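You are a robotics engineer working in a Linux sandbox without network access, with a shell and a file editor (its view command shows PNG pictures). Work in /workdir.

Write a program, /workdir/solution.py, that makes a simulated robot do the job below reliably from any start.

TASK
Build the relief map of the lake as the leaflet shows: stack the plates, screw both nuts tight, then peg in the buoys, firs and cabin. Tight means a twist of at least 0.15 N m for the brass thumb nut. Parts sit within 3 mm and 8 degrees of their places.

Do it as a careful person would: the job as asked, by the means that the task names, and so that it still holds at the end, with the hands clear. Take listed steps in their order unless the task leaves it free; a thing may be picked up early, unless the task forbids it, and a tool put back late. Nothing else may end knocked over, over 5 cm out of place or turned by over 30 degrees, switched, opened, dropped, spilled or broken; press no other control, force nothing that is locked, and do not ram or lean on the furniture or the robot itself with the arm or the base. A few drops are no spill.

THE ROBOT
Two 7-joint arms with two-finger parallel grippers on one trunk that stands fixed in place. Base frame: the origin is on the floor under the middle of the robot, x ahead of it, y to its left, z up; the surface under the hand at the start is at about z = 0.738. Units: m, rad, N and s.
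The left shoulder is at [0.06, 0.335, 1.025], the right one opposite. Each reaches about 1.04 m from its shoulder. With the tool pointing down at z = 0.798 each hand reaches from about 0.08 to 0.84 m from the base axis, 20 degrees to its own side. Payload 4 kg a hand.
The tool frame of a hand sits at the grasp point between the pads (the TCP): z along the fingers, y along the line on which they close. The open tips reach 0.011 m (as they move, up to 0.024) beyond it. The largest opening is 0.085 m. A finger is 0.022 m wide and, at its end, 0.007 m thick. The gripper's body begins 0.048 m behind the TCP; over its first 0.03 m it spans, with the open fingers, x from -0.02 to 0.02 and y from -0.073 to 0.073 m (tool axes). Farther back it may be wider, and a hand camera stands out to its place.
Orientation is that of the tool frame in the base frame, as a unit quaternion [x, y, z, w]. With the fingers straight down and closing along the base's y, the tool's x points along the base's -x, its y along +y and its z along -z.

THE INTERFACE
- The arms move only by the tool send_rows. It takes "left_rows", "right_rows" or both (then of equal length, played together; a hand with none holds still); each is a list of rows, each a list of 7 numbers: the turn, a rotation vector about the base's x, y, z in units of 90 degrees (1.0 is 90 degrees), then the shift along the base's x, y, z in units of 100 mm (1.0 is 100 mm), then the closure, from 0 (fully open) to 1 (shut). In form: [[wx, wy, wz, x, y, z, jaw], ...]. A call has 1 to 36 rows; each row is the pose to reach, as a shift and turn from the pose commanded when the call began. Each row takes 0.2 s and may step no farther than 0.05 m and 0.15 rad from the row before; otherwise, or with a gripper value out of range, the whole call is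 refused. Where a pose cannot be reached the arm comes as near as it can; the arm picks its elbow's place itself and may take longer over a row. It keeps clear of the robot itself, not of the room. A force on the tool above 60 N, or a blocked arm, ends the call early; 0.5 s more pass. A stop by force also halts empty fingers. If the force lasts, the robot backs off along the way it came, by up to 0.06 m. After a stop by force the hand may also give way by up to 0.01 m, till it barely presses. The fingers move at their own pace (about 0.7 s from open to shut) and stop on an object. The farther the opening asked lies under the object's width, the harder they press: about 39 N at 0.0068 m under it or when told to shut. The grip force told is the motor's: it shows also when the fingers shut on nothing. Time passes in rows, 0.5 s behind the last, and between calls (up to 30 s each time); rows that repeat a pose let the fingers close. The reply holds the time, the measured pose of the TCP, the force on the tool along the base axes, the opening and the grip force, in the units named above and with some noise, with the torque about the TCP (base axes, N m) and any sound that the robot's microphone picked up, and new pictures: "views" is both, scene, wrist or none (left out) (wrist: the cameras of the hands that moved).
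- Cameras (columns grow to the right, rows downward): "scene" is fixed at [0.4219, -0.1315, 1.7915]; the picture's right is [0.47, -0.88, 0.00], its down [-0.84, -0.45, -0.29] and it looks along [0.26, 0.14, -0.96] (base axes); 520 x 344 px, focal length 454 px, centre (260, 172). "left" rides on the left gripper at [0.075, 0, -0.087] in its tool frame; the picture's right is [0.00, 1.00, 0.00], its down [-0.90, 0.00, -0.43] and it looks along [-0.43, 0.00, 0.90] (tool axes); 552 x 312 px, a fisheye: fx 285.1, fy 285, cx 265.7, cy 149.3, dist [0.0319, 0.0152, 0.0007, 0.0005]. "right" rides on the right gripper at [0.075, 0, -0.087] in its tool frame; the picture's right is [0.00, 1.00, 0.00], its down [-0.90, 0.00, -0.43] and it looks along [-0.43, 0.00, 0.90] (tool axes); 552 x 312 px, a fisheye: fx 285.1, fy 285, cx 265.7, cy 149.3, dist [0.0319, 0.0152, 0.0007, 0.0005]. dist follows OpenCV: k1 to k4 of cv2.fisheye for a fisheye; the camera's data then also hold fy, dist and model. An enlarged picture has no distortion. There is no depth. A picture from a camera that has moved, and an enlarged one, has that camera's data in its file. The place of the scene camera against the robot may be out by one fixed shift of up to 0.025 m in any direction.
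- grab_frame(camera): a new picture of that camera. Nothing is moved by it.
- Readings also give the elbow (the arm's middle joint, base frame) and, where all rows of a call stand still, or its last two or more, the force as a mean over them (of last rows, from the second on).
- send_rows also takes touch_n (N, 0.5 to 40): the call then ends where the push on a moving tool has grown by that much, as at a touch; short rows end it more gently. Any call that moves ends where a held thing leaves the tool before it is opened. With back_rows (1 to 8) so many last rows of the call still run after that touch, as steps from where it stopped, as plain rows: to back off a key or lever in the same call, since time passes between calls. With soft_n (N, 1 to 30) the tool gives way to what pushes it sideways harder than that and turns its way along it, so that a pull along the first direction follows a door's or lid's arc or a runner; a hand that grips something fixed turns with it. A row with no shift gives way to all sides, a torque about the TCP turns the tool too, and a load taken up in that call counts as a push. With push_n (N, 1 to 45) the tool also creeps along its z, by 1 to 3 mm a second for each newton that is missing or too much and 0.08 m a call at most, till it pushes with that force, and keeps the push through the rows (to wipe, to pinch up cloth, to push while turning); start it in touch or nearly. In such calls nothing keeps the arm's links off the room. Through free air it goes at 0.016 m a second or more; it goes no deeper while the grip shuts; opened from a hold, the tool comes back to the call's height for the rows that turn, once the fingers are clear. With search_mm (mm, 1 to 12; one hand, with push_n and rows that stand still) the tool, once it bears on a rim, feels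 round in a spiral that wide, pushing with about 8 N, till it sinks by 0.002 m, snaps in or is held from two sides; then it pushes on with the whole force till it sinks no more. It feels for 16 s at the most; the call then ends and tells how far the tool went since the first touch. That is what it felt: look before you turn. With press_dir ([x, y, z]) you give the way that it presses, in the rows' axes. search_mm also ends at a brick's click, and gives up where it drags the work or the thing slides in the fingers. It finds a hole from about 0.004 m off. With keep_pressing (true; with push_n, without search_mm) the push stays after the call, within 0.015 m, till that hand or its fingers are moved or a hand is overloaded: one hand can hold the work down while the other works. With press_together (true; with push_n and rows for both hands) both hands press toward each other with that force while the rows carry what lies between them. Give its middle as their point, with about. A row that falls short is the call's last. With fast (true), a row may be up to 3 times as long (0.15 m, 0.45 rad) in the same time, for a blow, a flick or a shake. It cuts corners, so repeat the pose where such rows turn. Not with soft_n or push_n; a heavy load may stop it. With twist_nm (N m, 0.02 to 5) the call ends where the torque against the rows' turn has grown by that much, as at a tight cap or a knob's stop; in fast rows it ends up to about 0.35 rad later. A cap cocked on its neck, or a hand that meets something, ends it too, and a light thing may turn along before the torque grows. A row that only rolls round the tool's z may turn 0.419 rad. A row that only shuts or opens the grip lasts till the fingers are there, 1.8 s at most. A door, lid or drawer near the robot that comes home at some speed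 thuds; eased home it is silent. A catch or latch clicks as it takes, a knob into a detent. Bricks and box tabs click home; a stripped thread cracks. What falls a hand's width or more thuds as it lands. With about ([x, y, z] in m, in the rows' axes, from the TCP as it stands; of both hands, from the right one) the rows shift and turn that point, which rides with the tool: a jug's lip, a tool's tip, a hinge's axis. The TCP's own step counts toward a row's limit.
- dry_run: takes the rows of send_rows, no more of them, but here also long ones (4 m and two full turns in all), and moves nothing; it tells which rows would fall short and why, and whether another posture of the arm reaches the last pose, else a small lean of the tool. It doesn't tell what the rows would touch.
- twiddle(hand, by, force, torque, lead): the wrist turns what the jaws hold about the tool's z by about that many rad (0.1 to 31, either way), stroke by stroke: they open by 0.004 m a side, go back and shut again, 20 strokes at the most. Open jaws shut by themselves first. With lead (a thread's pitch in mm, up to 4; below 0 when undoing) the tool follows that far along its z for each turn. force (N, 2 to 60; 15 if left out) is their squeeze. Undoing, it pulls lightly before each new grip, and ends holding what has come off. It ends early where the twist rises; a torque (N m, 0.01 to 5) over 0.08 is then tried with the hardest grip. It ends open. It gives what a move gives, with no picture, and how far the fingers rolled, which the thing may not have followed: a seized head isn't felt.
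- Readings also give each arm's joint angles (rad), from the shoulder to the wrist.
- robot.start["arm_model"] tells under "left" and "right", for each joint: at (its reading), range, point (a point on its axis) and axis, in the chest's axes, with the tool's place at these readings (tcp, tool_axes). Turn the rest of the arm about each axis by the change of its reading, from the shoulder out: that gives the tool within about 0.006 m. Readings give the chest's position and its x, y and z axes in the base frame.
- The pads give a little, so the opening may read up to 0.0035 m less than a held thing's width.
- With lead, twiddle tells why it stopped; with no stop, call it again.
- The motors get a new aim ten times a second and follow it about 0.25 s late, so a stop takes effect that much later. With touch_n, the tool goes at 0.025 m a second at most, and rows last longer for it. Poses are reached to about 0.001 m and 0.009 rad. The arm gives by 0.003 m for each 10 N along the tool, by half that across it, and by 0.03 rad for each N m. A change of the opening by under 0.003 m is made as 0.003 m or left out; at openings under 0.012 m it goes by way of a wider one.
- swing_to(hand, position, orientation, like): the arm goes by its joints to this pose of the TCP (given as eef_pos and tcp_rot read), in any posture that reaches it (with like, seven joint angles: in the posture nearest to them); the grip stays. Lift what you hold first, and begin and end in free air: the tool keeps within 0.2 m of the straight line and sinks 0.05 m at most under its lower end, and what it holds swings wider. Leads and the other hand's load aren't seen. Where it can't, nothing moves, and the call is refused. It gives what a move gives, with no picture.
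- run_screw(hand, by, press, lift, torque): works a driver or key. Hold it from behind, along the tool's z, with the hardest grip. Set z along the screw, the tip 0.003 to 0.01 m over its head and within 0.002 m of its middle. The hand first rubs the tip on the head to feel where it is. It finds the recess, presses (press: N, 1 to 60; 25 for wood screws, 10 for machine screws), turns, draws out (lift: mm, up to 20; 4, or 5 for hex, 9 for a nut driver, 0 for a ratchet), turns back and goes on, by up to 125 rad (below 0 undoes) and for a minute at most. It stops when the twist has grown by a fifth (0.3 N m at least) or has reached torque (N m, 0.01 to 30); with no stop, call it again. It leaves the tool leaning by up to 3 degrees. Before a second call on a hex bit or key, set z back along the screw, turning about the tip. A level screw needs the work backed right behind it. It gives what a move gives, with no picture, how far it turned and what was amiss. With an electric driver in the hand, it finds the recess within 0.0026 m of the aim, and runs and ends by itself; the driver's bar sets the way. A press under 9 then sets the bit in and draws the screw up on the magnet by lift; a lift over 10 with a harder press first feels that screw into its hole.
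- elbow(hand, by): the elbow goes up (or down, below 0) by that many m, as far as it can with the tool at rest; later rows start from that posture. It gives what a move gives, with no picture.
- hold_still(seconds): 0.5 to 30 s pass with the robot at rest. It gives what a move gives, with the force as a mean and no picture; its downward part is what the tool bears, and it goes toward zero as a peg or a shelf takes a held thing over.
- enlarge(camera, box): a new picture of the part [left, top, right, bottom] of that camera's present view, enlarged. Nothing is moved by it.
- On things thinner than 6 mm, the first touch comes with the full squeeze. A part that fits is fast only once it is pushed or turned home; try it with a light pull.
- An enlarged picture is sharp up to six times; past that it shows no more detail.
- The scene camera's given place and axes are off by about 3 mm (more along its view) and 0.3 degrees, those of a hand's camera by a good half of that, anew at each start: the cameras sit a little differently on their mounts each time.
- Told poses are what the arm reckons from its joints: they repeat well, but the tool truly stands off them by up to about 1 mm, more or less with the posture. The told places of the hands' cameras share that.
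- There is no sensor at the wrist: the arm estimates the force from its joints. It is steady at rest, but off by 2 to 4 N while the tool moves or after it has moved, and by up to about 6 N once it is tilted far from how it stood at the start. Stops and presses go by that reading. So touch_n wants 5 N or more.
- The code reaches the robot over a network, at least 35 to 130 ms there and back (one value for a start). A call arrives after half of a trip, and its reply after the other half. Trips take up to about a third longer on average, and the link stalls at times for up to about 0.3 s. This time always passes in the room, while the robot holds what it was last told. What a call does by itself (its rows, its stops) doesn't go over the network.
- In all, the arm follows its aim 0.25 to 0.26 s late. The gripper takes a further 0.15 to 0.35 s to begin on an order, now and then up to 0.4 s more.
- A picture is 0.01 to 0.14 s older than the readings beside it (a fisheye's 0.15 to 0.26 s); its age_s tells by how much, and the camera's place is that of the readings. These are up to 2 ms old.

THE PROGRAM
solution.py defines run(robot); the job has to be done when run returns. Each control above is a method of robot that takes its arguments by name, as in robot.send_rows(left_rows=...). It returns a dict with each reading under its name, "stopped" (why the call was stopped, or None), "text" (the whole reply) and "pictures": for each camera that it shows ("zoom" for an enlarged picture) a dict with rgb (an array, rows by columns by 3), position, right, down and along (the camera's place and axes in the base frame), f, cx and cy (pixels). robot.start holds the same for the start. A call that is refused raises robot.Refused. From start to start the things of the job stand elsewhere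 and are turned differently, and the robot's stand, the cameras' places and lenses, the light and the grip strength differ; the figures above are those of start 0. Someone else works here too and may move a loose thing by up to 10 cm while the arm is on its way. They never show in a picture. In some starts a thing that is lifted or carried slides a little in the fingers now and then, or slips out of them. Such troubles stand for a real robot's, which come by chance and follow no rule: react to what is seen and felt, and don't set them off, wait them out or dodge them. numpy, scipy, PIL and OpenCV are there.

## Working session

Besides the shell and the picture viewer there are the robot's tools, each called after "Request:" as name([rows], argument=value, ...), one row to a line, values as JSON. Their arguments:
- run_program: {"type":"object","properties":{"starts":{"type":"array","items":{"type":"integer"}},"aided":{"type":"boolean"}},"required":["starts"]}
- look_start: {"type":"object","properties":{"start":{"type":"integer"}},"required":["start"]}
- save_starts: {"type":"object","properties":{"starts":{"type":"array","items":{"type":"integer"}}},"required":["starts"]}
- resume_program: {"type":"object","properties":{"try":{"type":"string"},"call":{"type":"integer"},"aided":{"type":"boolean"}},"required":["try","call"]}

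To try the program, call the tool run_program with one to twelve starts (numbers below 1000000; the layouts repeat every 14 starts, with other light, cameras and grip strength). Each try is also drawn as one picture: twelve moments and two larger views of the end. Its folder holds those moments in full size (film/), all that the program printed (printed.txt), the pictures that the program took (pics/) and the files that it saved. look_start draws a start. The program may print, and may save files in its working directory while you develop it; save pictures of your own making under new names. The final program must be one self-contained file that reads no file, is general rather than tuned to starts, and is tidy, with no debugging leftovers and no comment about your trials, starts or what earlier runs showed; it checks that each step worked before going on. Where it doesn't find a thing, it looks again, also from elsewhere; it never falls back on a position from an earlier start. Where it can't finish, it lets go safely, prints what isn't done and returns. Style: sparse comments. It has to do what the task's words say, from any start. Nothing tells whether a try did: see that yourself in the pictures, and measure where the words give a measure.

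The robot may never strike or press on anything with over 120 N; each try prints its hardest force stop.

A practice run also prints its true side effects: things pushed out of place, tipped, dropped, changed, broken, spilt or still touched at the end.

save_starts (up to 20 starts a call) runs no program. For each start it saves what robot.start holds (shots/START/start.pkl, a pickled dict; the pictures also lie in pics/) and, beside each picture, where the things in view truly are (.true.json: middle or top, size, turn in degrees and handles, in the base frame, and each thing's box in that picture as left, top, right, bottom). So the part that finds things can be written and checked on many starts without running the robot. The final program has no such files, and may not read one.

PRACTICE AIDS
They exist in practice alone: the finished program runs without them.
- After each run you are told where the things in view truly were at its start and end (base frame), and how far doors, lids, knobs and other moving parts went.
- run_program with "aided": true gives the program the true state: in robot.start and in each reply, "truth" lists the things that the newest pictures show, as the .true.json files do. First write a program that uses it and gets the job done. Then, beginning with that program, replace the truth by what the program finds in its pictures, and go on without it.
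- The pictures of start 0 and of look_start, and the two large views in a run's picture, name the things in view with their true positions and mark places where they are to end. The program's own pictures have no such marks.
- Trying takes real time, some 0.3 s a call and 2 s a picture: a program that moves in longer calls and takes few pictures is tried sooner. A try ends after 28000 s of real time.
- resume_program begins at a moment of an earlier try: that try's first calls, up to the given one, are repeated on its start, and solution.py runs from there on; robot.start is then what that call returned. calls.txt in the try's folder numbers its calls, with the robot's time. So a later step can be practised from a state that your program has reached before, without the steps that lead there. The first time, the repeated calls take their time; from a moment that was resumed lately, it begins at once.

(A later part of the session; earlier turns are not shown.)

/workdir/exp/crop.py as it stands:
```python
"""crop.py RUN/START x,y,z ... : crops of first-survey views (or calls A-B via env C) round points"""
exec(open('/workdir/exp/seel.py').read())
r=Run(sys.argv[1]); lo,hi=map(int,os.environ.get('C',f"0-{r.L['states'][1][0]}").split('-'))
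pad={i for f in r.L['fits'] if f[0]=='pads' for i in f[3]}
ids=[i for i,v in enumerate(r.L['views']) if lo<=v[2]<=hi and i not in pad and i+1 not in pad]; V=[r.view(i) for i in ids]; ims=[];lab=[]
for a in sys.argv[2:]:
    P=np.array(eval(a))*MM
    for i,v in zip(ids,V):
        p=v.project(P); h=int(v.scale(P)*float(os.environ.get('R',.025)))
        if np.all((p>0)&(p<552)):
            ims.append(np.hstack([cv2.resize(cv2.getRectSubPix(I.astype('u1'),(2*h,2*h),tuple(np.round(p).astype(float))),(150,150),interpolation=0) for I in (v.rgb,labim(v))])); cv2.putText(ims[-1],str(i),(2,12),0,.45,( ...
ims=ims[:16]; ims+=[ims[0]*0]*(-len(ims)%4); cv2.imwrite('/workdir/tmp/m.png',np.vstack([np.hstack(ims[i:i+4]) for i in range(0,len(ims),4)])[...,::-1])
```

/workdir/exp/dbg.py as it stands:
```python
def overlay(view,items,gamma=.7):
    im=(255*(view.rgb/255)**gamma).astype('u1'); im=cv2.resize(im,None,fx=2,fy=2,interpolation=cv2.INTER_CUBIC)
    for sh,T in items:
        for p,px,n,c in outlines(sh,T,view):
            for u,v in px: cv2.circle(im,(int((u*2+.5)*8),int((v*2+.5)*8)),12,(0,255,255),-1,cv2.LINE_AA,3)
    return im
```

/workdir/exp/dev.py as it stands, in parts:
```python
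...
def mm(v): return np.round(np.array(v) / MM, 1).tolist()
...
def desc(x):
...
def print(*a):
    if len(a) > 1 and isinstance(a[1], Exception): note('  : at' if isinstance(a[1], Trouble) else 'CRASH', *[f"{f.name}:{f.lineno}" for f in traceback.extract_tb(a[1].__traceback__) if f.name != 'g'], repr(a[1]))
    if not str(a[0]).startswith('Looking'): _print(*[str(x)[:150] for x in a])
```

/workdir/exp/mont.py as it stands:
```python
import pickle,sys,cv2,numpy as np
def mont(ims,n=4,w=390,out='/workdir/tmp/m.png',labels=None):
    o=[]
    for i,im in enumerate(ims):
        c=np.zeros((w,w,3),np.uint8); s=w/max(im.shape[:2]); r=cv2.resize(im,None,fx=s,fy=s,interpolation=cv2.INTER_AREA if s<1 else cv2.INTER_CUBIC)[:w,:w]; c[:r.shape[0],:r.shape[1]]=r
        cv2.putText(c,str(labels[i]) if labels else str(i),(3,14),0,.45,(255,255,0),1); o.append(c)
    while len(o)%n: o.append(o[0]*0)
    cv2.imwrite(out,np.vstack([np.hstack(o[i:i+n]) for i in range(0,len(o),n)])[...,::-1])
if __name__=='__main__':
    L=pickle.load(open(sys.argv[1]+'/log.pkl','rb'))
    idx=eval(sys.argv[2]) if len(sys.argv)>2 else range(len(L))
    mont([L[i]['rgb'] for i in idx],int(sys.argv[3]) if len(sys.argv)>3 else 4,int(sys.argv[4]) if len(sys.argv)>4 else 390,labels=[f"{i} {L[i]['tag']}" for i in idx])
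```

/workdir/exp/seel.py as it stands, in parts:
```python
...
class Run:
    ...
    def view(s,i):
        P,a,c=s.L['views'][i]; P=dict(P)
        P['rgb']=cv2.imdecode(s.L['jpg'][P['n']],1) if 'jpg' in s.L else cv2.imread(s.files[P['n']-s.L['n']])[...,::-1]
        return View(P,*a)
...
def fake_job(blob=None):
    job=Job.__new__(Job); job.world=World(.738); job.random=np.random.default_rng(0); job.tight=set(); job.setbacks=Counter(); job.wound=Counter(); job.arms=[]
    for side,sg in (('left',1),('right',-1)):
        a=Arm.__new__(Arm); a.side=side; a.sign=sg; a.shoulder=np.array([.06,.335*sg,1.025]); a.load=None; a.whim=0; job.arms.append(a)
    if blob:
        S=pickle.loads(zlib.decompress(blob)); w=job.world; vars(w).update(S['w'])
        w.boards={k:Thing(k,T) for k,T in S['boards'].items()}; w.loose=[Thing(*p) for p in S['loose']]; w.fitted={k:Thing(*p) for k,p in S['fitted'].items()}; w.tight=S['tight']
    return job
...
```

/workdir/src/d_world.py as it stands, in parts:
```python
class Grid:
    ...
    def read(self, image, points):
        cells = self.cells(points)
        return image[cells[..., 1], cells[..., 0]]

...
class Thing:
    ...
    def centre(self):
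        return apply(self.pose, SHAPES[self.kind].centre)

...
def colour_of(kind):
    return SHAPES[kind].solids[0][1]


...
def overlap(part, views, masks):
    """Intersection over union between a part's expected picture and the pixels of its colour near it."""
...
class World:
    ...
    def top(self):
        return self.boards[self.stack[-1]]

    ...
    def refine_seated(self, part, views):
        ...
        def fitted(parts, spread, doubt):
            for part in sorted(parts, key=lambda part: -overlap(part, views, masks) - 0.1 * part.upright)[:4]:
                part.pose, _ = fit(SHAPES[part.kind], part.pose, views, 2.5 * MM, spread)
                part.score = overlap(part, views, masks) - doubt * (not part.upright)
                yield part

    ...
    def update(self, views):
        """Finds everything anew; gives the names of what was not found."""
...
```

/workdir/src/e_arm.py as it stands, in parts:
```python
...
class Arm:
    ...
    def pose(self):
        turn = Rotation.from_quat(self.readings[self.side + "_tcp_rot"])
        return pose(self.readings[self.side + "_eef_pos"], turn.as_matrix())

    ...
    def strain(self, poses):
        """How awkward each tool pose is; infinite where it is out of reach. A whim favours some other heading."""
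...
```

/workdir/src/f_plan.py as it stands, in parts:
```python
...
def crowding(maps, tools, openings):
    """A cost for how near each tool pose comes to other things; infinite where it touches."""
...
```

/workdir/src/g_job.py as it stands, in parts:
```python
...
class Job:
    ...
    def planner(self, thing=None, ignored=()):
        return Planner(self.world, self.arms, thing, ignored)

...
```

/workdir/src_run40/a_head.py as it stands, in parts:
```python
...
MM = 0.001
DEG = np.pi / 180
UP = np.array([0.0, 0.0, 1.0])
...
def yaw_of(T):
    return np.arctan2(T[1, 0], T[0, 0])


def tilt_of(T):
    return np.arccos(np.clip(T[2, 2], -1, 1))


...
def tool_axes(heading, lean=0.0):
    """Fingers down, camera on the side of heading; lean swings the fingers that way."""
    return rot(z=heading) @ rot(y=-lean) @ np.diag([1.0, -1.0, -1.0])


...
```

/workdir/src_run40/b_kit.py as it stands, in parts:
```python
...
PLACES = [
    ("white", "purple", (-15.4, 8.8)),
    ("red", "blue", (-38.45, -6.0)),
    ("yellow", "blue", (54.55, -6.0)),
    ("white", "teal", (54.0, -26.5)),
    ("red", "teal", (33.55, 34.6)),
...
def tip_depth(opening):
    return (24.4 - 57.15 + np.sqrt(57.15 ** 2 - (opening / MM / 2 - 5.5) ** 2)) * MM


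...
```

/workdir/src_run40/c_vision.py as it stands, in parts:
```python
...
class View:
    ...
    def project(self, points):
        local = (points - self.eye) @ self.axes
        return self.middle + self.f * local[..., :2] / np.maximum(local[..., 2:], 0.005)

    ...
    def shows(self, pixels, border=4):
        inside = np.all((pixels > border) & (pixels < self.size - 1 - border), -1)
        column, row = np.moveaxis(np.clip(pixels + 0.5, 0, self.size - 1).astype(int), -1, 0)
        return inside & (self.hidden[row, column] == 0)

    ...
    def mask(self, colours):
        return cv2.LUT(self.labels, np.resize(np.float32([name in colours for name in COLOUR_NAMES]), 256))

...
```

```bash
cd /workdir && cat > tmp/e.py <<'E'
exec(open('/workdir/exp/seel.py').read())
def jb(R,i):
    blob=R.L['states'][i][1]; job=fake_job(blob)
    for a,d in zip(job.arms,pickle.loads(zlib.decompress(blob))['arms']): vars(a).update(d)
    return job
def seated(R,ids,state):
    job=jb(R,state); w=job.world; V=[R.view(i) for i in ids]; out=[]
    for place in PLACES:
        if place not in w.fitted: continue
        part=w.fitted[place]; near=[v for v in V if v.shows(v.project(part.centre))]
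        ov=overlap(part,near,[np.uint8(v.mask(colour_of(part.kind))) for v in near])
        before=part.pose.copy(); c=part.centre
        ok=w.refine_seated(part,near)
        out.append(f"{part.kind[0]}{'' if ok else '!'} {ov:.2f}/{np.linalg.norm(part.centre-c)/MM:.1f}/{tilt_of(part.pose)/DEG:.0f}")
    return ' | '.join(out)
if __name__=='__main__':
  for run in sys.argv[1:]:
    R=Run(run)
    F=[f for f in R.L['fits'] if f[0]=='green' and len(f[3])>=8]
    for f in (F if os.environ.get('ALL') else F[-1:]):
        call=R.L['views'][f[3][-1]][2]
        st=[i for i,s in enumerate(R.L['states']) if s[0]>=call][0]
        s=seated(R,f[3],st)
        if s: print(run,call,s)
E
ALL=1 python3 tmp/e.py 41/102; python3 tmp/e.py 40/86 40/87 40/89 40/90 40/91 40/92 40/93 40/94 40/95 40/96 40/97 41/98 41/100 41/103 41/104 41/108 41/111
```

```text
41/102 1367 w 0.62/1.1/1
41/102 1482 w 0.62/1.5/1 | r 0.80/0.7/2 | y 0.79/0.4/1
41/102 1519 w 0.63/1.6/1 | r 0.78/1.1/2 | y 0.81/0.5/1
41/102 1662 w 0.64/1.3/1 | r 0.80/0.5/2 | y 0.75/0.7/0 | w 0.78/0.4/0 | r 0.80/0.8/2
41/102 1748 w 0.63/0.6/1 | r 0.79/1.0/2 | y 0.79/1.6/1 | w 0.77/1.2/0 | r 0.76/1.2/1 | y 0.83/0.5/1
41/102 1842 w 0.61/0.6/1 | r 0.78/0.9/2 | y 0.78/1.5/1 | w 0.77/0.8/0 | r 0.76/0.4/1 | y 0.83/0.3/1 | f 0.90/0.4/1
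41/102 1892 w 0.63/0.7/0 | r 0.78/0.6/2 | y 0.76/1.1/1 | w 0.79/0.5/0 | r 0.78/0.3/0 | y 0.84/0.3/1 | f 0.90/0.5/1
41/102 1942 w 0.62/0.8/1 | r 0.81/0.4/2 | y 0.79/1.0/1 | w 0.78/0.5/0 | r 0.78/1.1/2 | y 0.83/0.3/1 | f 0.90/0.5/1
41/102 2166 w 0.50/0.6/2 | r 0.51/1.8/2 | y 0.78/0.8/1 | w 0.79/0.3/0 | r 0.79/0.9/2 | y 0.79/0.3/1 | f 0.93/0.5/1 | f 0.93/0.1/1 | f 0.93/0.7/2
41/102 2209 w 0.50/0.4/1 | r 0.54/1.5/1 | y 0.77/1.5/2 | w 0.78/0.7/0 | r 0.79/0.7/1 | y 0.77/0.7/0 | f 0.90/0.9/1 | f 0.92/0.3/1 | f 0.94/0.5/2
41/102 2260 w 0.62/0.8/1 | r 0.55/1.3/2 | y 0.78/0.9/0 | w 0.78/0.5/0 | r 0.78/1.0/1 | y 0.81/0.8/1 | f 0.91/0.6/1 | f 0.95/0.1/0 | f 0.94/0.4/1
41/102 2311 w 0.62/0.8/1 | r! 0.56/0.6/2 | y 0.75/1.3/0 | w 0.79/0.7/0 | r 0.78/0.9/1 | y 0.80/0.7/1 | f 0.87/1.0/1 | f 0.91/0.3/0 | f 0.91/0.6/2
41/102 2362 w 0.63/1.1/1 | r! 0.54/1.3/1 | y 0.79/1.0/1 | w 0.80/0.5/0 | r 0.81/1.0/2 | y 0.82/0.6/1 | f 0.92/0.5/1 | f 0.95/0.2/1 | f 0.93/0.5/2
41/102 2405 w 0.62/0.8/1 | r 0.55/1.3/2 | y 0.76/1.0/1 | w 0.78/0.7/0 | r 0.79/1.2/2 | y 0.82/0.5/1 | f 0.89/0.9/1 | f 0.92/0.3/0 | f 0.93/0.5/2
41/102 2456 w 0.59/1.2/1 | r! 0.55/0.9/2 | y 0.77/0.8/2 | w 0.79/0.6/0 | r 0.80/0.6/2 | y 0.80/0.6/1 | f 0.90/0.8/1 | f 0.93/0.1/1 | f 0.92/0.5/2
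41/102 2543 w 0.62/1.9/1 | r 0.53/1.4/2 | y 0.79/0.4/0 | w 0.81/0.2/0 | r 0.79/0.5/1 | y 0.82/1.2/1 | f 0.93/0.5/1 | f 0.93/0.3/0 | f 0.95/0.8/2 | c 0.92/0.7/1
40/86 1521 w 0.65/0.5/1 | r 0.82/0.4/1 | y 0.82/0.2/1 | w 0.76/1.2/1 | r 0.85/0.3/1 | y 0.85/0.4/0 | f 0.90/0.7/1 | f 0.88/0.2/2 | f 0.89/0.7/0 | c 0.92/0.3/0
40/87 1279 w 0.76/0.6/0 | r 0.88/0.9/1 | y 0.81/1.0/1 | w 0.78/0.9/0 | r 0.85/0.8/0 | y 0.83/1.1/0 | f 0.91/0.9/0 | f 0.91/0.4/0 | f 0.90/0.9/0 | c 0.90/1.3/1
40/89 1176 w 0.60/0.7/1 | r 0.85/0.3/0 | y 0.78/0.6/1 | w 0.77/0.9/2 | r 0.83/0.7/0 | y 0.81/0.7/0 | f 0.84/1.2/1 | f 0.95/0.2/1 | f 0.91/0.3/1 | c 0.89/0.6/0
40/90 1356 w 0.70/0.2/1 | r 0.84/0.2/1 | y 0.85/0.3/0 | w 0.82/0.5/0 | r 0.82/0.7/1 | y 0.78/1.2/2 | f 0.91/0.5/0 | f 0.92/0.3/1 | f 0.94/0.6/2 | c 0.90/1.1/1
40/91 1089 w 0.73/0.6/1 | r 0.86/0.7/1 | y 0.78/0.6/1 | w 0.72/0.8/0 | r 0.75/0.8/0 | y 0.77/0.3/0 | f 0.82/1.0/1 | f 0.94/0.5/1 | f 0.94/0.5/0 | c 0.86/1.1/1
40/92 1070 w 0.67/0.4/1 | r 0.83/0.7/1 | y 0.77/0.4/2 | w 0.74/0.6/2 | r 0.83/0.9/1 | y 0.85/0.9/0 | f 0.86/1.3/1 | f 0.93/0.3/0 | f 0.90/0.7/0 | c 0.83/1.6/1
40/93 1160 w 0.69/1.2/0 | r 0.87/0.4/1 | y 0.82/0.9/0 | w 0.75/0.6/0 | r 0.88/0.8/0 | y 0.81/0.2/1 | f 0.91/0.4/0 | f 0.93/0.4/2 | f 0.92/0.4/1 | c 0.90/0.5/0
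40/94 1304 w 0.73/0.8/0 | r 0.87/0.2/1 | y 0.86/0.5/1 | w 0.75/0.5/1 | r 0.86/0.5/1 | y 0.82/0.7/1 | f 0.90/1.4/1 | f 0.96/0.3/0 | f 0.91/0.9/0 | c 0.91/1.1/0
40/95 1146 w 0.72/0.3/0 | r 0.87/0.2/1 | y 0.82/0.8/1 | w 0.75/1.0/1 | r 0.86/0.8/1 | y 0.84/0.8/1 | f 0.87/1.6/0 | f 0.88/0.8/0 | f 0.89/0.3/0 | c 0.93/0.7/1
40/96 1085 w 0.59/0.7/0 | r 0.78/0.3/1 | y 0.79/0.3/1 | w 0.85/0.3/0 | r 0.84/0.6/0 | y 0.80/0.6/1 | f 0.86/1.0/0 | f 0.90/0.5/0 | f 0.93/0.7/1 | c 0.93/1.3/1
40/97 1226 w 0.62/1.3/1 | r 0.78/0.7/0 | y 0.74/0.8/0 | w 0.65/0.9/0 | r 0.78/0.8/0 | y 0.83/1.0/0 | f 0.84/0.7/1 | f 0.93/0.5/1 | f 0.94/0.6/0 | c 0.70/2.7/1
41/98 1446 w 0.76/0.6/1 | r 0.86/0.2/1 | y 0.81/0.5/1 | w 0.77/0.8/0 | r 0.86/0.6/1 | y 0.84/0.5/0 | f 0.92/0.4/0 | f 0.94/0.2/1 | f 0.90/1.7/1 | c 0.92/0.9/2
41/100 2227 w 0.64/1.2/1 | r 0.84/1.4/0 | y 0.71/1.8/1 | w 0.67/1.6/0 | r 0.84/1.5/0 | y 0.83/1.0/0 | f 0.75/0.6/0 | f 0.92/0.2/2 | f 0.93/0.5/0 | c 0.72/0.5/0
41/103 1406 w 0.64/0.7/1 | r 0.81/0.5/0 | y 0.80/0.4/1 | w 0.77/1.1/0 | r 0.78/0.6/1 | y 0.82/0.8/1 | f 0.78/1.4/0 | f 0.84/0.7/1 | f 0.90/0.4/0 | c 0.87/1.3/0
41/104 1477 w 0.64/0.3/0 | r 0.81/0.7/1 | y 0.77/1.1/2 | w 0.84/0.3/1 | r 0.82/0.3/1 | y 0.80/0.5/0 | f 0.89/0.4/1 | f 0.92/0.4/1 | f 0.92/0.2/1 | c 0.91/1.2/1
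41/108 1849 w 0.65/1.2/0 | r 0.75/1.0/1 | y 0.68/1.3/1 | w 0.66/1.4/0 | r 0.72/0.2/1 | y 0.68/0.8/1 | f 0.83/0.7/0 | f 0.88/0.7/0 | f 0.90/1.1/0 | c 0.66/2.9/1
41/111 1981 w 0.69/0.9/0 | r 0.82/0.5/0 | y 0.80/1.0/1 | w 0.71/0.8/1 | r 0.81/0.4/1 | y 0.80/1.5/0 | f 0.87/0.3/1 | f 0.87/0.7/0 | f 0.80/0.6/0 | c 0.86/1.3/1
```

```bash
cd /workdir && cat src/f_plan.py
```

```text
SLACK = 8 * MM
RELEASE = 5 * MM


@dataclass
class Grip:
    """A thing's pose in the tool frame, and its width between the fingers."""
    hold: np.ndarray
    width: float
    cost: float = 0.0
    thing: Thing = None

    @property
    def bulk(self):
        return [apply(self.hold, solid) for solid in BULK[self.thing.kind]]


@dataclass(eq=False)
class Target:
    """Poses, in a board's frame, any of which will do; entry is the height there at which the thing meets its seat."""
    board: Thing
    poses: np.ndarray
    costs: np.ndarray = 0.0
    entry: float = None
    turning: bool = False

    def in_world(self):
        return self.board.pose @ self.poses if self.board else self.poses

    def holds(self, part, margin=2.2 * MM):
        seat = self.in_world()[0]
        askew = abs(wrap(2 * (yaw_of(part.pose) - yaw_of(seat)))) / 2 if part.kind == "cabin" else 0
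        return apart(part.pose, seat)[0] < margin and max(tilt_of(part.pose), askew) < 7 * DEG


@dataclass
class Plan:
    cost: float
    arm: Arm
    grip: Grip
    source: np.ndarray
    target: Target
    choice: int

    @property
    def goal(self):
        return self.target.in_world()[self.choice]


def twins(kind, T):
    """The poses in which a thing looks the same as at T."""
    step = 360 if kind in PLATES else 180 if kind == "cabin" else 15
    if step == 15 and tilt_of(T) > 3 * DEG:
        T = T @ pose(R=rot(z=np.arctan2(T[2, 1], T[2, 0])))
    return np.array([T @ pose(R=rot(z=degrees * DEG)) for degrees in range(0, 360, step)])


def part_grips(kind):
    low, high, widths = GRIP_BANDS[kind]
    for (spin, width), angle in itertools.product(widths.items(), range(-180, 180, 5)):
        R = tool_axes(0, angle * DEG).T @ rot(z=spin * DEG)
        tip = tip_depth(width * MM) / MM
        for x, inset in itertools.product((-8, -4, 0, 4, 8), range(-3, 7)):
            foot = np.array([x, 0, tip - inset]) - R[:, 2] * (low + high) / 2
            band = foot + np.outer(np.linspace(low, high, 60), R[:, 2])
            depths = (tip - band[:, 2]) * (abs(band[:, 0]) < 10.5)
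            contact = (high - low) * np.mean(depths > 0)
            if contact > 3.8 and depths.max() > 1.9:
                yield Grip(pose(foot * MM, R), width * MM, (6 / contact) ** 2 + (x / 16) ** 2 + (2 / depths.max()) ** 3)


def plate_grips(name):
    """One finger in the lake and the other on the outer edge."""
    for quarter in range(4):
        side = rot(z=quarter * 90 * DEG)
        shore = SHORES[name] @ side[:2, :2]
        half = HALF_SIZE[name][1 - quarter % 2]
        near = shore[np.roll(shore, -1, 0)[:, 0] > shore[:, 0]]
        near = near[np.argsort(near[:, 0])]
        for along in np.arange(near[0, 0] + 13, near[-1, 0] - 11, 2):
            rims = half + np.interp([along - 11, along + 11], *near.T)
            width, slope = rims.max(), np.ptp(rims) / 22
            if width > 72 or slope > 0.13:
                continue
            tip = tip_depth(width * MM) / MM
            pad = box(np.linspace(-11, 11, 23), [0], tip - np.arange(20))
            for heading, lean, lift in itertools.product((0, 180), range(-20, 25, 5), (1, 2)):
                R = tool_axes(heading * DEG, lean * DEG)
                points = pad @ R.T
                height = lift - points[:, 2].min()
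                sunk = points[points[:, 2] + height < 8, 0]
                tool = pose(np.array([along - (sunk.min() + sunk.max()) / 2, width / 2 - half, height]) * MM, R)
                cost = 12 * slope + (along / 45) ** 2 + 4 * (quarter % 2) + (lean / 12) ** 4 + 0.5 * (lift - 1)
                yield Grip(inverse(pose(R=side) @ tool), width * MM, cost)


@cache
def grips_of(kind):
    grips = list(plate_grips(kind) if kind in PLATES else part_grips(kind))
    return grips, np.array([inverse(grip.hold) for grip in grips])


def undersides(boxes, spacing):
    """Points on those faces of the hand's boxes that can look down."""
    points = []
    for sides in boxes:
        x, y, z = (np.linspace(*ends, int(np.ptp(ends) / spacing) + 2) for ends in sides)
        points += [box(x, y, z[-1:]), box(sides[0], y, z[:-1])]
    return np.vstack(points) * MM


@cache
def hand_points(millimetres):
    fingers = finger_boxes(millimetres * MM)
    return undersides(fingers[:4], 3.6), np.r_[undersides(fingers[4:] + BODY_BOXES[:4], 13), undersides(BODY_BOXES[4:], 30)]


def crowding(maps, tools, openings):
    """A cost for how near each tool pose comes to other things; infinite where it touches."""
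    hands = [hand_points(round(opening / MM)) for opening in openings]
    fingers, body = apply_each(tools, np.vstack([hand[0] for hand in hands])), apply_each(tools, hands[-1][1])
    hits = [(World.grid.read(image, points) > points[..., 2]).any(1)
            for image, points in zip(maps, (fingers, fingers, fingers, body))]
    return np.where(hits[0] | hits[3], np.inf, 0.8 * hits[1] + 0.3 * hits[2])


def cheapest(maps, tools, costs, openings):
    """The least of the costs once crowding is added, and its index."""
    best = (np.inf, None)
    order = np.argsort(costs)[:np.isfinite(costs).sum()]
    for begin in range(0, len(order), 12):
        batch = order[begin:begin + 12]
        if costs[batch[0]] >= best[0]:
            break
        totals = costs[batch] + crowding(maps, tools[batch], openings)
        if totals.min() < best[0]:
            best = (totals.min(), batch[np.argmin(totals)])
    return best


def best_of(choices):
    """The cheapest choice without its leading cost, or None if there is none to be had."""
    cost, *choice = min(choices, key=lambda choice: choice[0], default=[np.inf])
    return choice if np.isfinite(cost) else None


def effort(arm, tools_on_thing, poses):
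    """The cost of reaching a thing, for each grip and each of its poses."""
    if len(poses) > 48:
        return np.hstack([effort(arm, tools_on_thing, half) for half in np.array_split(poses, 2)])
    upward = np.einsum("pi,gij->gpj", poses[:, 2, :3], tools_on_thing[:, :3, :3])
    lean = np.arctan2(upward[..., 0], -upward[..., 2]) / DEG
    grip, place = np.nonzero((abs(upward[..., 1]) < 0.25) & (lean > -51) & (lean < 62))
    costs = np.full(lean.shape, np.inf)
    if len(grip):
        costs[grip, place] = arm.strain(poses[place] @ tools_on_thing[grip]) + ((lean[grip, place] - 5) / 64) ** 2
    return costs


class Access:
    """What it costs an arm to hold a thing at a target, grip by grip; crowding is added on demand."""

    def __init__(self, arm, kind, target, maps, gaps):
        self.poses, self.maps, self.gaps = target.in_world(), maps, np.array(gaps)
        self.grips, self.tools = grips_of(kind)
        self.costs = np.float32(effort(arm, self.tools, self.poses) + target.costs)
        if target.turning:
            self.costs = maximum_filter1d(self.costs, 7, axis=1, mode="wrap")
        self.bounds, self.choices = self.costs.min(1, initial=np.inf), {}

    def settle(self, index):
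        if index not in self.choices:
            self.bounds[index], self.choices[index] = cheapest(
                self.maps, self.poses @ self.tools[index], self.costs[index], self.grips[index].width + self.gaps)
        return self.bounds[index]


class Planner:
    """Chooses grips and ways for one thing among all the others."""

    def __init__(self, world, arms, thing=None, ignored=()):
        self.world, self.arms, self.thing = world, arms, thing
        self.heights = world.heights(without=[thing, *ignored])
        self.here = thing and Target(None, twins(thing.kind, thing.pose))
        self.accesses = {}

    @staticmethod
    def padded(heights):
        return [cv2.dilate(heights, kernel) + above * MM for kernel, above in
                ((np.ones((3, 3), np.uint8), 0.5), (disc(3), 0.9), (disc(5), 0.9), (disc(9), 5))]

    @cached_property
    def round_goal(self):
        return self.padded(self.heights)

    @cached_property
    def round_source(self):
        """Next to the thing, the height at which it was seen counts for more than that of its support."""
        heights = self.heights.copy()
        foot = np.vstack(self.thing.bulk)[:, 2].min()
        heights[(heights > foot - 2.5 * MM) & (heights < max(foot, self.world.table) + 2.5 * MM)] = foot
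        if self.thing.kind in PLATES:
            for solid in self.thing.bulk:
                self.world.grid.cover(heights, solid)
        return self.padded(heights)

    def access(self, arm, target):
        kind = self.thing.kind
        if (arm, target) not in self.accesses:
            if target is self.here:
                maps, gaps = self.round_source, [SLACK] if kind in PLATES else [0, SLACK]
            else:
                maps, gaps = self.round_goal, [0, RELEASE if target.board else SLACK]
            self.accesses[arm, target] = Access(arm, kind, target, maps, gaps)
        return self.accesses[arm, target]

    def transfer(self, targets, start=None, limit=np.inf):
        """The best way to bring the thing to one of the targets in one go, or None."""
        grips, tools = grips_of(self.thing.kind)
        best = None
        for target, arm in itertools.product(targets, self.arms):
            taking, placing = self.access(arm, start or self.here), self.access(arm, target)
            bounds = taking.bounds + placing.bounds + [grip.cost for grip in grips]
            for index in np.argsort(bounds):
                if bounds[index] >= limit:
                    break
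                first, second = (placing, taking) if start else (taking, placing)
                cost = grips[index].cost + first.settle(index)
                if cost + second.bounds[index] < limit and cost + second.settle(index) < limit:
                    limit = cost + second.bounds[index]
                    best = Plan(limit, arm, grips[index], taking.poses[taking.choices[index]] @ tools[index],
                                target, placing.choices[index])
        return best

    def blockers(self, plan, parts):
        """The parts that the hand would come too near."""
        tools = np.array([plan.source, plan.goal @ inverse(plan.grip.hold)])
        hand = apply_each(tools, np.vstack(hand_points(round((plan.grip.width + SLACK) / MM)))).reshape(-1, 3)
        return [part for part in parts if cdist(np.vstack(part.bulk), hand).min() < 8 * MM]

    def obscured(self, eye):
        """The share of the part that taller things hide from a camera."""
        points = (apply(self.thing.pose, SHAPES[self.thing.kind].points) + self.thing.centre) / 2 + 3 * MM * UP
        rays = points + np.linspace(0.06, 0.5, 30)[:, None, None] * (eye - points)
        return (self.world.grid.read(self.heights, rays) > rays[..., 2]).any(0).mean()

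    def vantage(self, arm, tool):
        """The tool pose, or another from above which the part shows better."""
        def blindness(T):
            eye = apply(T, arm.mount[:3, 3]) + 0.06 * UP
            return max(self.obscured(eye + side * T[:3, 1]) for side in (-0.03, 0.03))

        if blindness(tool) < 0.2:
            return tool
        tools = np.array([tool] + [pose(self.thing.centre, tool_axes(heading * DEG, lean * DEG)) @ pose(-tip_depth(0) * UP)
                                   for heading in range(-120, 121, 30) for lean in range(-30, 61, 15)])
        costs = [4 * blindness(T) + 0.3 * apart(T, tool)[1] for T in tools]
        return tools[np.argmin(arm.strain(tools) + costs)]

    def placing(self, arm, target):
        """Which of the target's poses suits the thing as it is held, or None."""
        tool, goals, width = inverse(arm.load.hold), target.in_world(), arm.load.width
        costs = effort(arm, tool[None], goals)[0] + target.costs
        return cheapest(self.round_goal, pose(1.5 * MM * UP) @ goals @ tool, costs, [width, width + RELEASE])[1]

    def free_poses(self, turns):
        """Poses in which the thing, turned in one of these ways, would lie on the bare table with room round it."""
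        world, kind = self.world, self.thing.kind
        room = cv2.distanceTransform(world.tabletop & (self.heights < world.table + MM), cv2.DIST_L2, 3) * MM
        points = box(np.linspace(-0.1, 0.1, 15), np.linspace(-0.07, 0.07, 11), [0]) if kind in PLATES else SHAPES[kind].points
        poses = np.array([shifted(T, (x, y, 0)) for T in [resting(kind, R, np.zeros(2), world.table) for R in turns]
                          for x in np.arange(0.33, 0.8, 0.03) for y in np.arange(-0.48, 0.5, 0.03)])
        return poses[world.grid.read(room, apply_each(poses, points)).min(1) > (0.015 if kind in PLATES else 0.03)]

    def refuge(self, arm):
        """A tool pose near by that sets the load down on the table, however it is held."""
        load = arm.load
        turns = [rot(z=degrees * DEG) @ (arm.aim @ load.hold)[:3, :3] for degrees in range(0, 360, 15)]
        tools = self.free_poses(turns) @ inverse(load.hold)
        for _ in range(8 if len(tools) else 0):
            costs = arm.strain(tools) + 3 * np.linalg.norm(tools[:, :2, 3] - (0.5, 0), axis=1)
            _, best = cheapest(self.round_goal, tools, costs, [load.width + RELEASE])
            if best is not None:
                return tools[best]
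            tools[:, 2, 3] += 3 * MM
        raise Trouble("there is no room to set the load down")

    def stroke(self, arm, tool, axis, back=True):
        """Poses of a clockwise turn about an upright axis, through the tool pose, as long as arm and room allow."""
        ends = []
        for way in (1 if back else 0, -1):
            angles = way * np.arange(0, 85, 5) * DEG
            poses = np.array([turned(tool, rot(z=angle), axis) for angle in angles[1:]])
            poses[:, 2, 3] += 2 * MM
            free = np.isfinite(arm.strain(poses) + crowding(self.round_goal, poses, [NUT + SLACK]))
            ends.append(angles[np.cumprod(free).sum()])
        return [turned(tool, rot(z=ends[0] - share * np.ptp(ends)), axis) for share in [0, *eased(np.ptp(ends) / 0.12)]]

    def rolling_grip(self, arm, heading, foot):
        """The most upright tool pose that has a nut on its axis, with the pads as deep as the plate allows."""
        leans = np.arange(-30, 31, 2) * DEG
        top, tips = GRIP_BANDS["nut"][1] * MM, (2 + 14 * abs(np.sin(leans))) * MM
        tools = np.array([pose(foot + (top + tip) / 2 * UP, tool_axes(heading, lean)) @ pose(((top - tip) / 2 - tip_depth(NUT)) * UP)
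                          for lean, tip in zip(leans, tips)])
        _, best = cheapest(self.round_goal, tools, arm.strain(tools) + 12 * abs(leans), [NUT + SLACK])
        if best is None:
            raise Trouble("there is no way to try the nut")
        return tools[best]

    def haul(self):
        """An arm, a pose of its shut fingers in a plate's lake, and a free way to draw the plate within reach."""
        plate, world = self.thing, self.world
        ways = at_height(np.vstack([circle(24) * length for length in np.arange(0.03, 0.17, 0.015)]), 0)
        points = apply(plate.pose, box(np.linspace(-0.1, 0.1, 41), np.linspace(-0.07, 0.07, 29), [0]))
        swept = np.array([world.grid.read(self.heights, points + np.linspace(0.2, 1.1, 8)[:, None, None] * way) for way in ways])
        pushing = (swept > world.table + 2 * MM).mean((1, 2)) * 100 + (swept > world.table + 0.011).any((1, 2)) * 5
        ends = np.array([shifted(plate.pose, 0.85 * way) for way in ways])
        tips = pose(-tip_depth(0) * UP)
        options = [(pose(apply(plate.pose, np.r_[LAKE, 2 + 11 * np.sin(lean)] * MM), tool_axes(heading, lean)) @ tips, lean)
                   for heading in np.arange(-90, 91, 15) * DEG for lean in np.arange(0, 45, 5) * DEG]
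        tools, leans = map(np.array, zip(*options))
        choices = []
        for arm in self.arms:
            costs = effort(arm, grips_of(plate.kind)[1], ends) + [[grip.cost] for grip in grips_of(plate.kind)[0]]
            costs = costs.min(0) + pushing + 8 * np.linalg.norm(ways, axis=1)
            cost, best = cheapest(self.round_source, tools, arm.strain(tools) + 2 * leans, [0])
            if cost + costs.min() < np.inf:
                choices.append((cost + costs.min(), arm, tools[best], ways[np.argmin(costs)]))
        if not choices:
            return None
        arm, tool, way = best_of(choices)
        toward = way / np.linalg.norm(way)
        play = np.max((SHORES[plate.kind] - LAKE) @ (toward @ plate.pose[:3, :2])) * MM - 8 * MM
        return arm, tool, way + play * toward

    def nudge(self):
        """An arm, a pose of its shut fingers beside a hemmed-in part, and a way to push the part into the open."""
        part, points, lengths = self.thing, np.vstack(self.thing.bulk), np.arange(0, 0.17, 0.005)
        room = cv2.distanceTransform(np.uint8(self.heights < part.centre[2] - 2 * MM), cv2.DIST_L2, 3) * MM
        choices = []
        for degrees, aside, quarter, lean in itertools.product(range(0, 360, 15), range(-8, 9, 4), range(4), (0, 20 * DEG)):
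            bearing = yaw_of(self.world.top.pose) + degrees * DEG
            axes = rot(z=bearing)
            behind, _, below = ((points - part.centre) @ axes).min(0)
            tips = part.centre + axes @ [behind - 17 * MM, aside * MM, below + (2.5 + 11 * np.sin(lean)) * MM]
            tool = pose(tips, tool_axes(bearing + quarter * 90 * DEG, lean)) @ pose(-tip_depth(0) * UP)
            if np.isinf(crowding(self.round_source, tool[None], [0])):
                continue
            ways = np.outer(lengths, axes[:, 0])
            path = np.array([shifted(tool, way) for way in ways])
            hemmed = 600 * np.maximum(0.035 - self.world.grid.read(room, part.centre + ways - 0.01 * axes[:, 0]), 0)
            near = crowding(self.round_source, path, [0])
            for arm in self.arms:
                costs = np.maximum.accumulate(arm.strain(path) + near) + hemmed + 10 * lengths + (aside / 8) ** 2 + lean
                end = 4 + np.argmin(costs[4:])
                choices.append((costs[end], arm, tool, ways[end]))
        return best_of(choices)

    def scoop(self):
        """An arm, a pose and an opening at which its fingers sink deepest astride a part, drawing it off the wall."""
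        part, choices = self.thing, []
        low, high, widths = GRIP_BANDS[part.kind]
        middle, width = apply(part.pose, (low + high) / 2 * MM * UP), widths[0] * MM
        axis = np.arctan2(part.pose[1, 2], part.pose[0, 2])
        for degrees, lean, aside, along in itertools.product(range(0, 360, 10), range(-40, 41, 20), range(-7, 8), (-4, 0, 4)):
            R = tool_axes(axis + degrees * DEG, lean * DEG)
            askew, opening = abs(R[:, 1] @ part.pose[:3, 2]), width + 2 * abs(aside) * MM + SLACK
            if askew > 0.55:
                continue
            corner = middle + (aside * R[:, 1] + along * np.cross(R[:, 1], UP)) * MM
            tool = pose(corner, R) @ pose((9 * MM * np.sign(lean), 0, -tip_depth(width)))
            narrow, wide = (apply(tool, hand_points(round(gap / MM))[0]) for gap in (width - MM, opening))
            sunk, astride = ((self.world.grid.read(self.heights, tips) - tips[:, 2]).max() for tips in (narrow, wide))
            over = narrow[:, 2].min() - middle[2]
            if over + astride < 0.4 * width and over + sunk < 3 * MM:
                cost = max(over + sunk, -4 * MM) / MM + (aside / 6) ** 2 + (along / 4) ** 2 + 8 * askew ** 2 + (lean / 50) ** 2
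                cost += crowding(self.round_goal, shifted(tool, (astride + 9 * MM) * UP)[None], [opening])[0]
                choices += [(cost + arm.strain(tool[None])[0], arm, shifted(tool, sunk * UP), opening) for arm in self.arms]
        return best_of(choices)

    def detour(self, targets, stations, limit):
        """The first leg of the best way by one of the stations, or None."""
        best, found = None, 0
        for station in stations:
            first = self.transfer([station], limit=limit - 0.3)
            second = first and self.transfer(targets, station, limit - first.cost)
            if second:
                first.cost += second.cost
                best, limit = first, first.cost
            for arm in self.arms:
                del self.accesses[arm, station]
            found += best is not None
            if found > 40:
                break
        return best

    def safe_height(self, arm, path):
        """The height of the tool at which hand and load clear everything along a path."""
        heights = cv2.dilate(np.maximum(self.heights, self.world.table + 0.047), np.ones((31, 31), np.uint8))
        points = [*hand_points(round(arm.opening / MM)), *hand_points(round((1 - arm.jaw) * FULL_OPENING / MM))]
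        if arm.load:
            points += arm.load.bulk + [solid.mean(0) for solid in arm.load.bulk]
        path = np.array(path)
        points = apply_each(path, np.vstack(points))
        return min((self.world.grid.read(heights, points) - points[..., 2] + path[:, 2:3, 3]).max() + 0.015, 1.15)
```

```bash
cd /workdir && grep -n " world " runs/041_start101/notes.txt | sed -e 's/purple.*base/base/' | cut -c1-420 | sed -n '3,9p'; C=1455-1485 R=0.09 python3 exp/crop.py 41/101 839,51,750
```

```text
1516:#1147  world 0.7438 base@[746, 36, 743] rack@[584, 48, 741] leaflet@[889, -31, 740] fir@[439, 208, 744] fir@[486, 90, 742] fir@[635, 58, 753]tilt105 cabin@[444, -45, 744]
1637:#1236  world 0.7442 base@[746, 37, 745] rack@[584, 47, 741] leaflet@[889, -31, 740] fir@[748, 24, 760]tilt64 fir@[635, 57, 753]tilt106 cabin@[445, -45, 744]
1737:#1287  world 0.7442 base@[746, 37, 743] rack@[584, 47, 742] leaflet@[888, -31, 741] fir@[635, 58, 753]tilt105 fir@[495, -1, 755]tilt105 cabin@[445, -46, 744]
1904:#1391  world 0.7437 base@[746, 37, 743] rack@[584, 47, 742] leaflet@[889, -32, 739] fir@[856, 57, 753]tilt104 fir@[495, 0, 755]tilt105 cabin@[446, -46, 744]
2083:#1515  world 0.7437 base@[746, 37, 744] rack@[584, 48, 742] leaflet@[889, -32, 737] fir@[857, 57, 753]tilt103 cabin@[445, -45, 744]
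2137:#1545  world 0.7437 base@[746, 37, 744] rack@[584, 48, 742] leaflet@[889, -33, 737] fir@[857, 57, 753]tilt104 cabin@[445, -45, 744]
2183:#1575  world 0.7437 base@[746, 37, 743] rack@[584, 48, 742] leaflet@[889, -33, 738] fir@[857, 57, 753]tilt103 cabin@[445, -45, 744]
```

View /workdir/tmp/m.png

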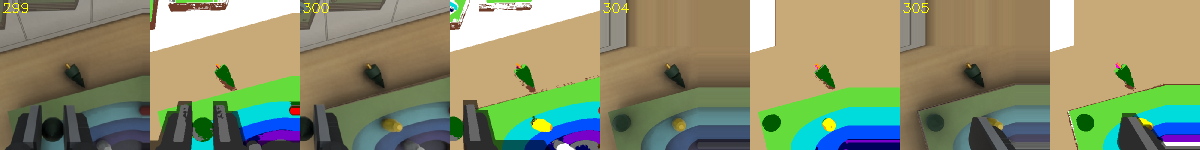

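```bash
cd /workdir && sed -n '/def strain/,/def [a-z_]*(self.*:$/p' src/e_arm.py | head -40; cat > tmp/f.py <<'E'
exec(open('/workdir/tmp/e.py').read().split("if __name__")[0])
R=Run('41/101'); st=[i for i,s in enumerate(R.L['states']) if s[0]>=1515][0]; job=jb(R,st); print(st,[desc(p) for p in job.world.loose])
p=[p for p in job.world.loose if p.kind=='fir'][0]; P=job.planner(p); print(mm(p.centre), yaw_of(job.world.top.pose)/DEG)
for off in ((0,25),(0,-25),(0,0),(30,0)):
  for arm in job.arms:
    out=[]
    for h in range(-180,180,15):
        for l in range(0,62,5):
            T=pose(np.r_[p.centre[:2]+np.array(off)*MM, job.world.table+(2.5+11*np.sin(l*DEG))*MM],tool_axes(h*DEG,l*DEG))@pose(-tip_depth(0)*UP)
            c=arm.strain(T[None])[0]+crowding(P.round_goal,T[None],[0])[0]
            if np.isfinite(c): out.append(f"{h}/{l}:{c:.1f}")
    print(off,arm.side,' '.join(out))
E
python3 tmp/f.py
```

```text
    def strain(self, poses):
        """How awkward each tool pose is; infinite where it is out of reach. A whim favours some other heading."""
        swing, _, _, bend, twist, flex, roll = self.postures(poses).T
        within = ((bend > 0.36) & (bend < 2.42) & (abs(flex) < 1.93) & (abs(roll) < 2.7) & (abs(swing) < 1.1)
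                  & (self.sign * wrist_of(poses)[:, 1] > -0.2) & (self.sign * poses[:, 1, 3] > -0.22))
        straight_wrist = np.maximum(0.35 - abs(flex), 0) * (1 + 2 * abs(twist))
        rolled = 0.08 * roll ** 2 + self.whim * (1 + np.cos(2 * roll + 40 * self.whim))
        return np.where(within, 2 * np.maximum(0.75 - bend, 0) + rolled + straight_wrist, np.inf)

    def drawn_in(self, T):
33 ['fir@[857, 57, 753]tilt103', 'cabin@[445, -45, 744]']
[836.7, 48.5, 747.5] -94.67940208395532
(0, 25) left 
(0, 25) right 
(0, -25) left 
(0, -25) right 
(0, 0) left 
(0, 0) right 
(30, 0) left 
(30, 0) right 
```

```bash
cd /workdir && cat >> tmp/f.py <<'E'
print('--- reach only / room only')
for arm in job.arms:
    out=[]
    for h in range(-180,180,15):
        ok=[];ok2=[]
        for l in range(-50,62,5):
            T=pose(np.r_[p.centre[:2], job.world.table+(2.5+11*abs(np.sin(l*DEG)))*MM],tool_axes(h*DEG,l*DEG))@pose(-tip_depth(0)*UP)
            if np.isfinite(arm.strain(T[None])[0]): ok.append(l)
            if np.isfinite(crowding(P.round_goal,T[None],[0])[0]): ok2.append(l)
        out.append(f"{h}:{(ok[0],ok[-1]) if ok else '-'}/{(ok2[0],ok2[-1]) if ok2 else '-'}")
    print(arm.side,' '.join(out))
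E
python3 tmp/f.py | tail -3; sed -n 1,75p src/e_arm.py
```

```text
--- reach only / room only
left -180:(-50, -20)/(15, 15) -165:(-50, -25)/- -150:(-50, -35)/- -135:-/- -120:-/- -105:-/- -90:-/- -75:(45, 60)/- -60:(30, 60)/- -45:(25, 60)/- -30:(20, 60)/- -15:(20, 60)/- 0:(20, 60)/- 15:(25, 60)/- 30:(35, 60)/- 45:-/- 60:-/- 75:-/- 90:-/- 105:(-50, -45)/- 120:(-50, -30)/- 135:(-50, -25)/- 150:(-50, -35)/- 165:(-45, -40)/-
right -180:(-50, -30)/(15, 15) -165:(-50, -35)/- -150:(-50, -45)/- -135:(-50, -30)/- -120:(-50, -35)/- -105:-/- -90:-/- -75:-/- -60:-/- -45:-/- -30:-/- -15:(40, 60)/- 0:(30, 60)/- 15:(30, 60)/- 30:(30, 60)/- 45:(30, 60)/- 60:(35, 60)/- 75:(55, 60)/- 90:-/- 105:-/- 120:-/- 135:-/- 150:-/- 165:(-50, -40)/-
UPPER_ARM, FOREARM, HAND_LENGTH = 0.4208, 0.3143, 0.3095


def heading_of(T):
    return np.arctan2(T[..., 0, 1], -T[..., 1, 1])


def wrist_of(T):
    return T[..., :3, 3] - HAND_LENGTH * T[..., :3, 2]


def eased(steps):
    """Shares of a way that is so many full steps long, with a soft start and end."""
    rising = np.arange(1, int(steps) + 5)
    pace = np.minimum(np.minimum(rising, rising[::-1]), 4)
    return np.cumsum(pace) / pace.sum()


def line(start, goal, step=0.04):
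    shift, turn = apart(start, goal)
    return [between(start, goal, share) for share in eased(max(shift / step, turn / 0.13))]


class Arm:
    def __init__(self, robot, side, readings):
        self.robot, self.side, self.readings = robot, side, readings
        self.sign = 1 if side == "left" else -1
        self.shoulder = np.array([0.06, 0.335 * self.sign, 1.025])
        self.lens = robot.start["pictures"][side]
        self.told_mount = self.mount = inverse(self.pose) @ camera_pose(self.lens)
        self.balance = np.zeros(3)
        self.aim, self.jaw = self.pose, 0.0
        self.load = None
        self.whim = 0.0

    @property
    def pose(self):
        turn = Rotation.from_quat(self.readings[self.side + "_tcp_rot"])
        return pose(self.readings[self.side + "_eef_pos"], turn.as_matrix())

    @property
    def opening(self):
        return self.readings[self.side + "_gripper_width"]

    @property
    def squeeze(self):
        return self.readings[self.side + "_grasp_force"]

    @property
    def joints(self):
        return np.array(self.readings[self.side + "_joint angles"])

    @property
    def contorted(self):
        """Whether the elbow hangs to one side, or the wrist is bent the wrong way round."""
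        twist, flex = self.postures(self.pose[None])[0, 4:6]
        return abs(self.joints[2]) > 1.4 or self.joints[5] * flex * np.cos(twist) < -0.3

    def call(self, control, **arguments):
        try:
            reply = getattr(self.robot, control)(**arguments)
        except self.robot.Refused as refusal:
            raise Trouble(f"{control} was refused: {refusal}") from refusal
        self.readings.update(reply)
        return reply

    def postures(self, poses):
        """Joint angles, with the elbow up, for an array of tool poses."""
        x, y, z = (wrist_of(poses) - self.shoulder).T
        span = np.sqrt(x * x + y * y + z * z)
        swing = np.arctan2(y, x)
        bend = np.arccos(np.clip((span ** 2 - UPPER_ARM ** 2 - FOREARM ** 2) / (2 * UPPER_ARM * FOREARM), -1, 1))
        dip = np.arccos(z / span) - np.arctan2(FOREARM * np.sin(bend), UPPER_ARM + FOREARM * np.cos(bend))
        ahead, left, up = poses[:, :3, :3].transpose(1, 2, 0)
        out, side = np.cos(swing) * ahead + np.sin(swing) * left, np.cos(swing) * left - np.sin(swing) * ahead
```

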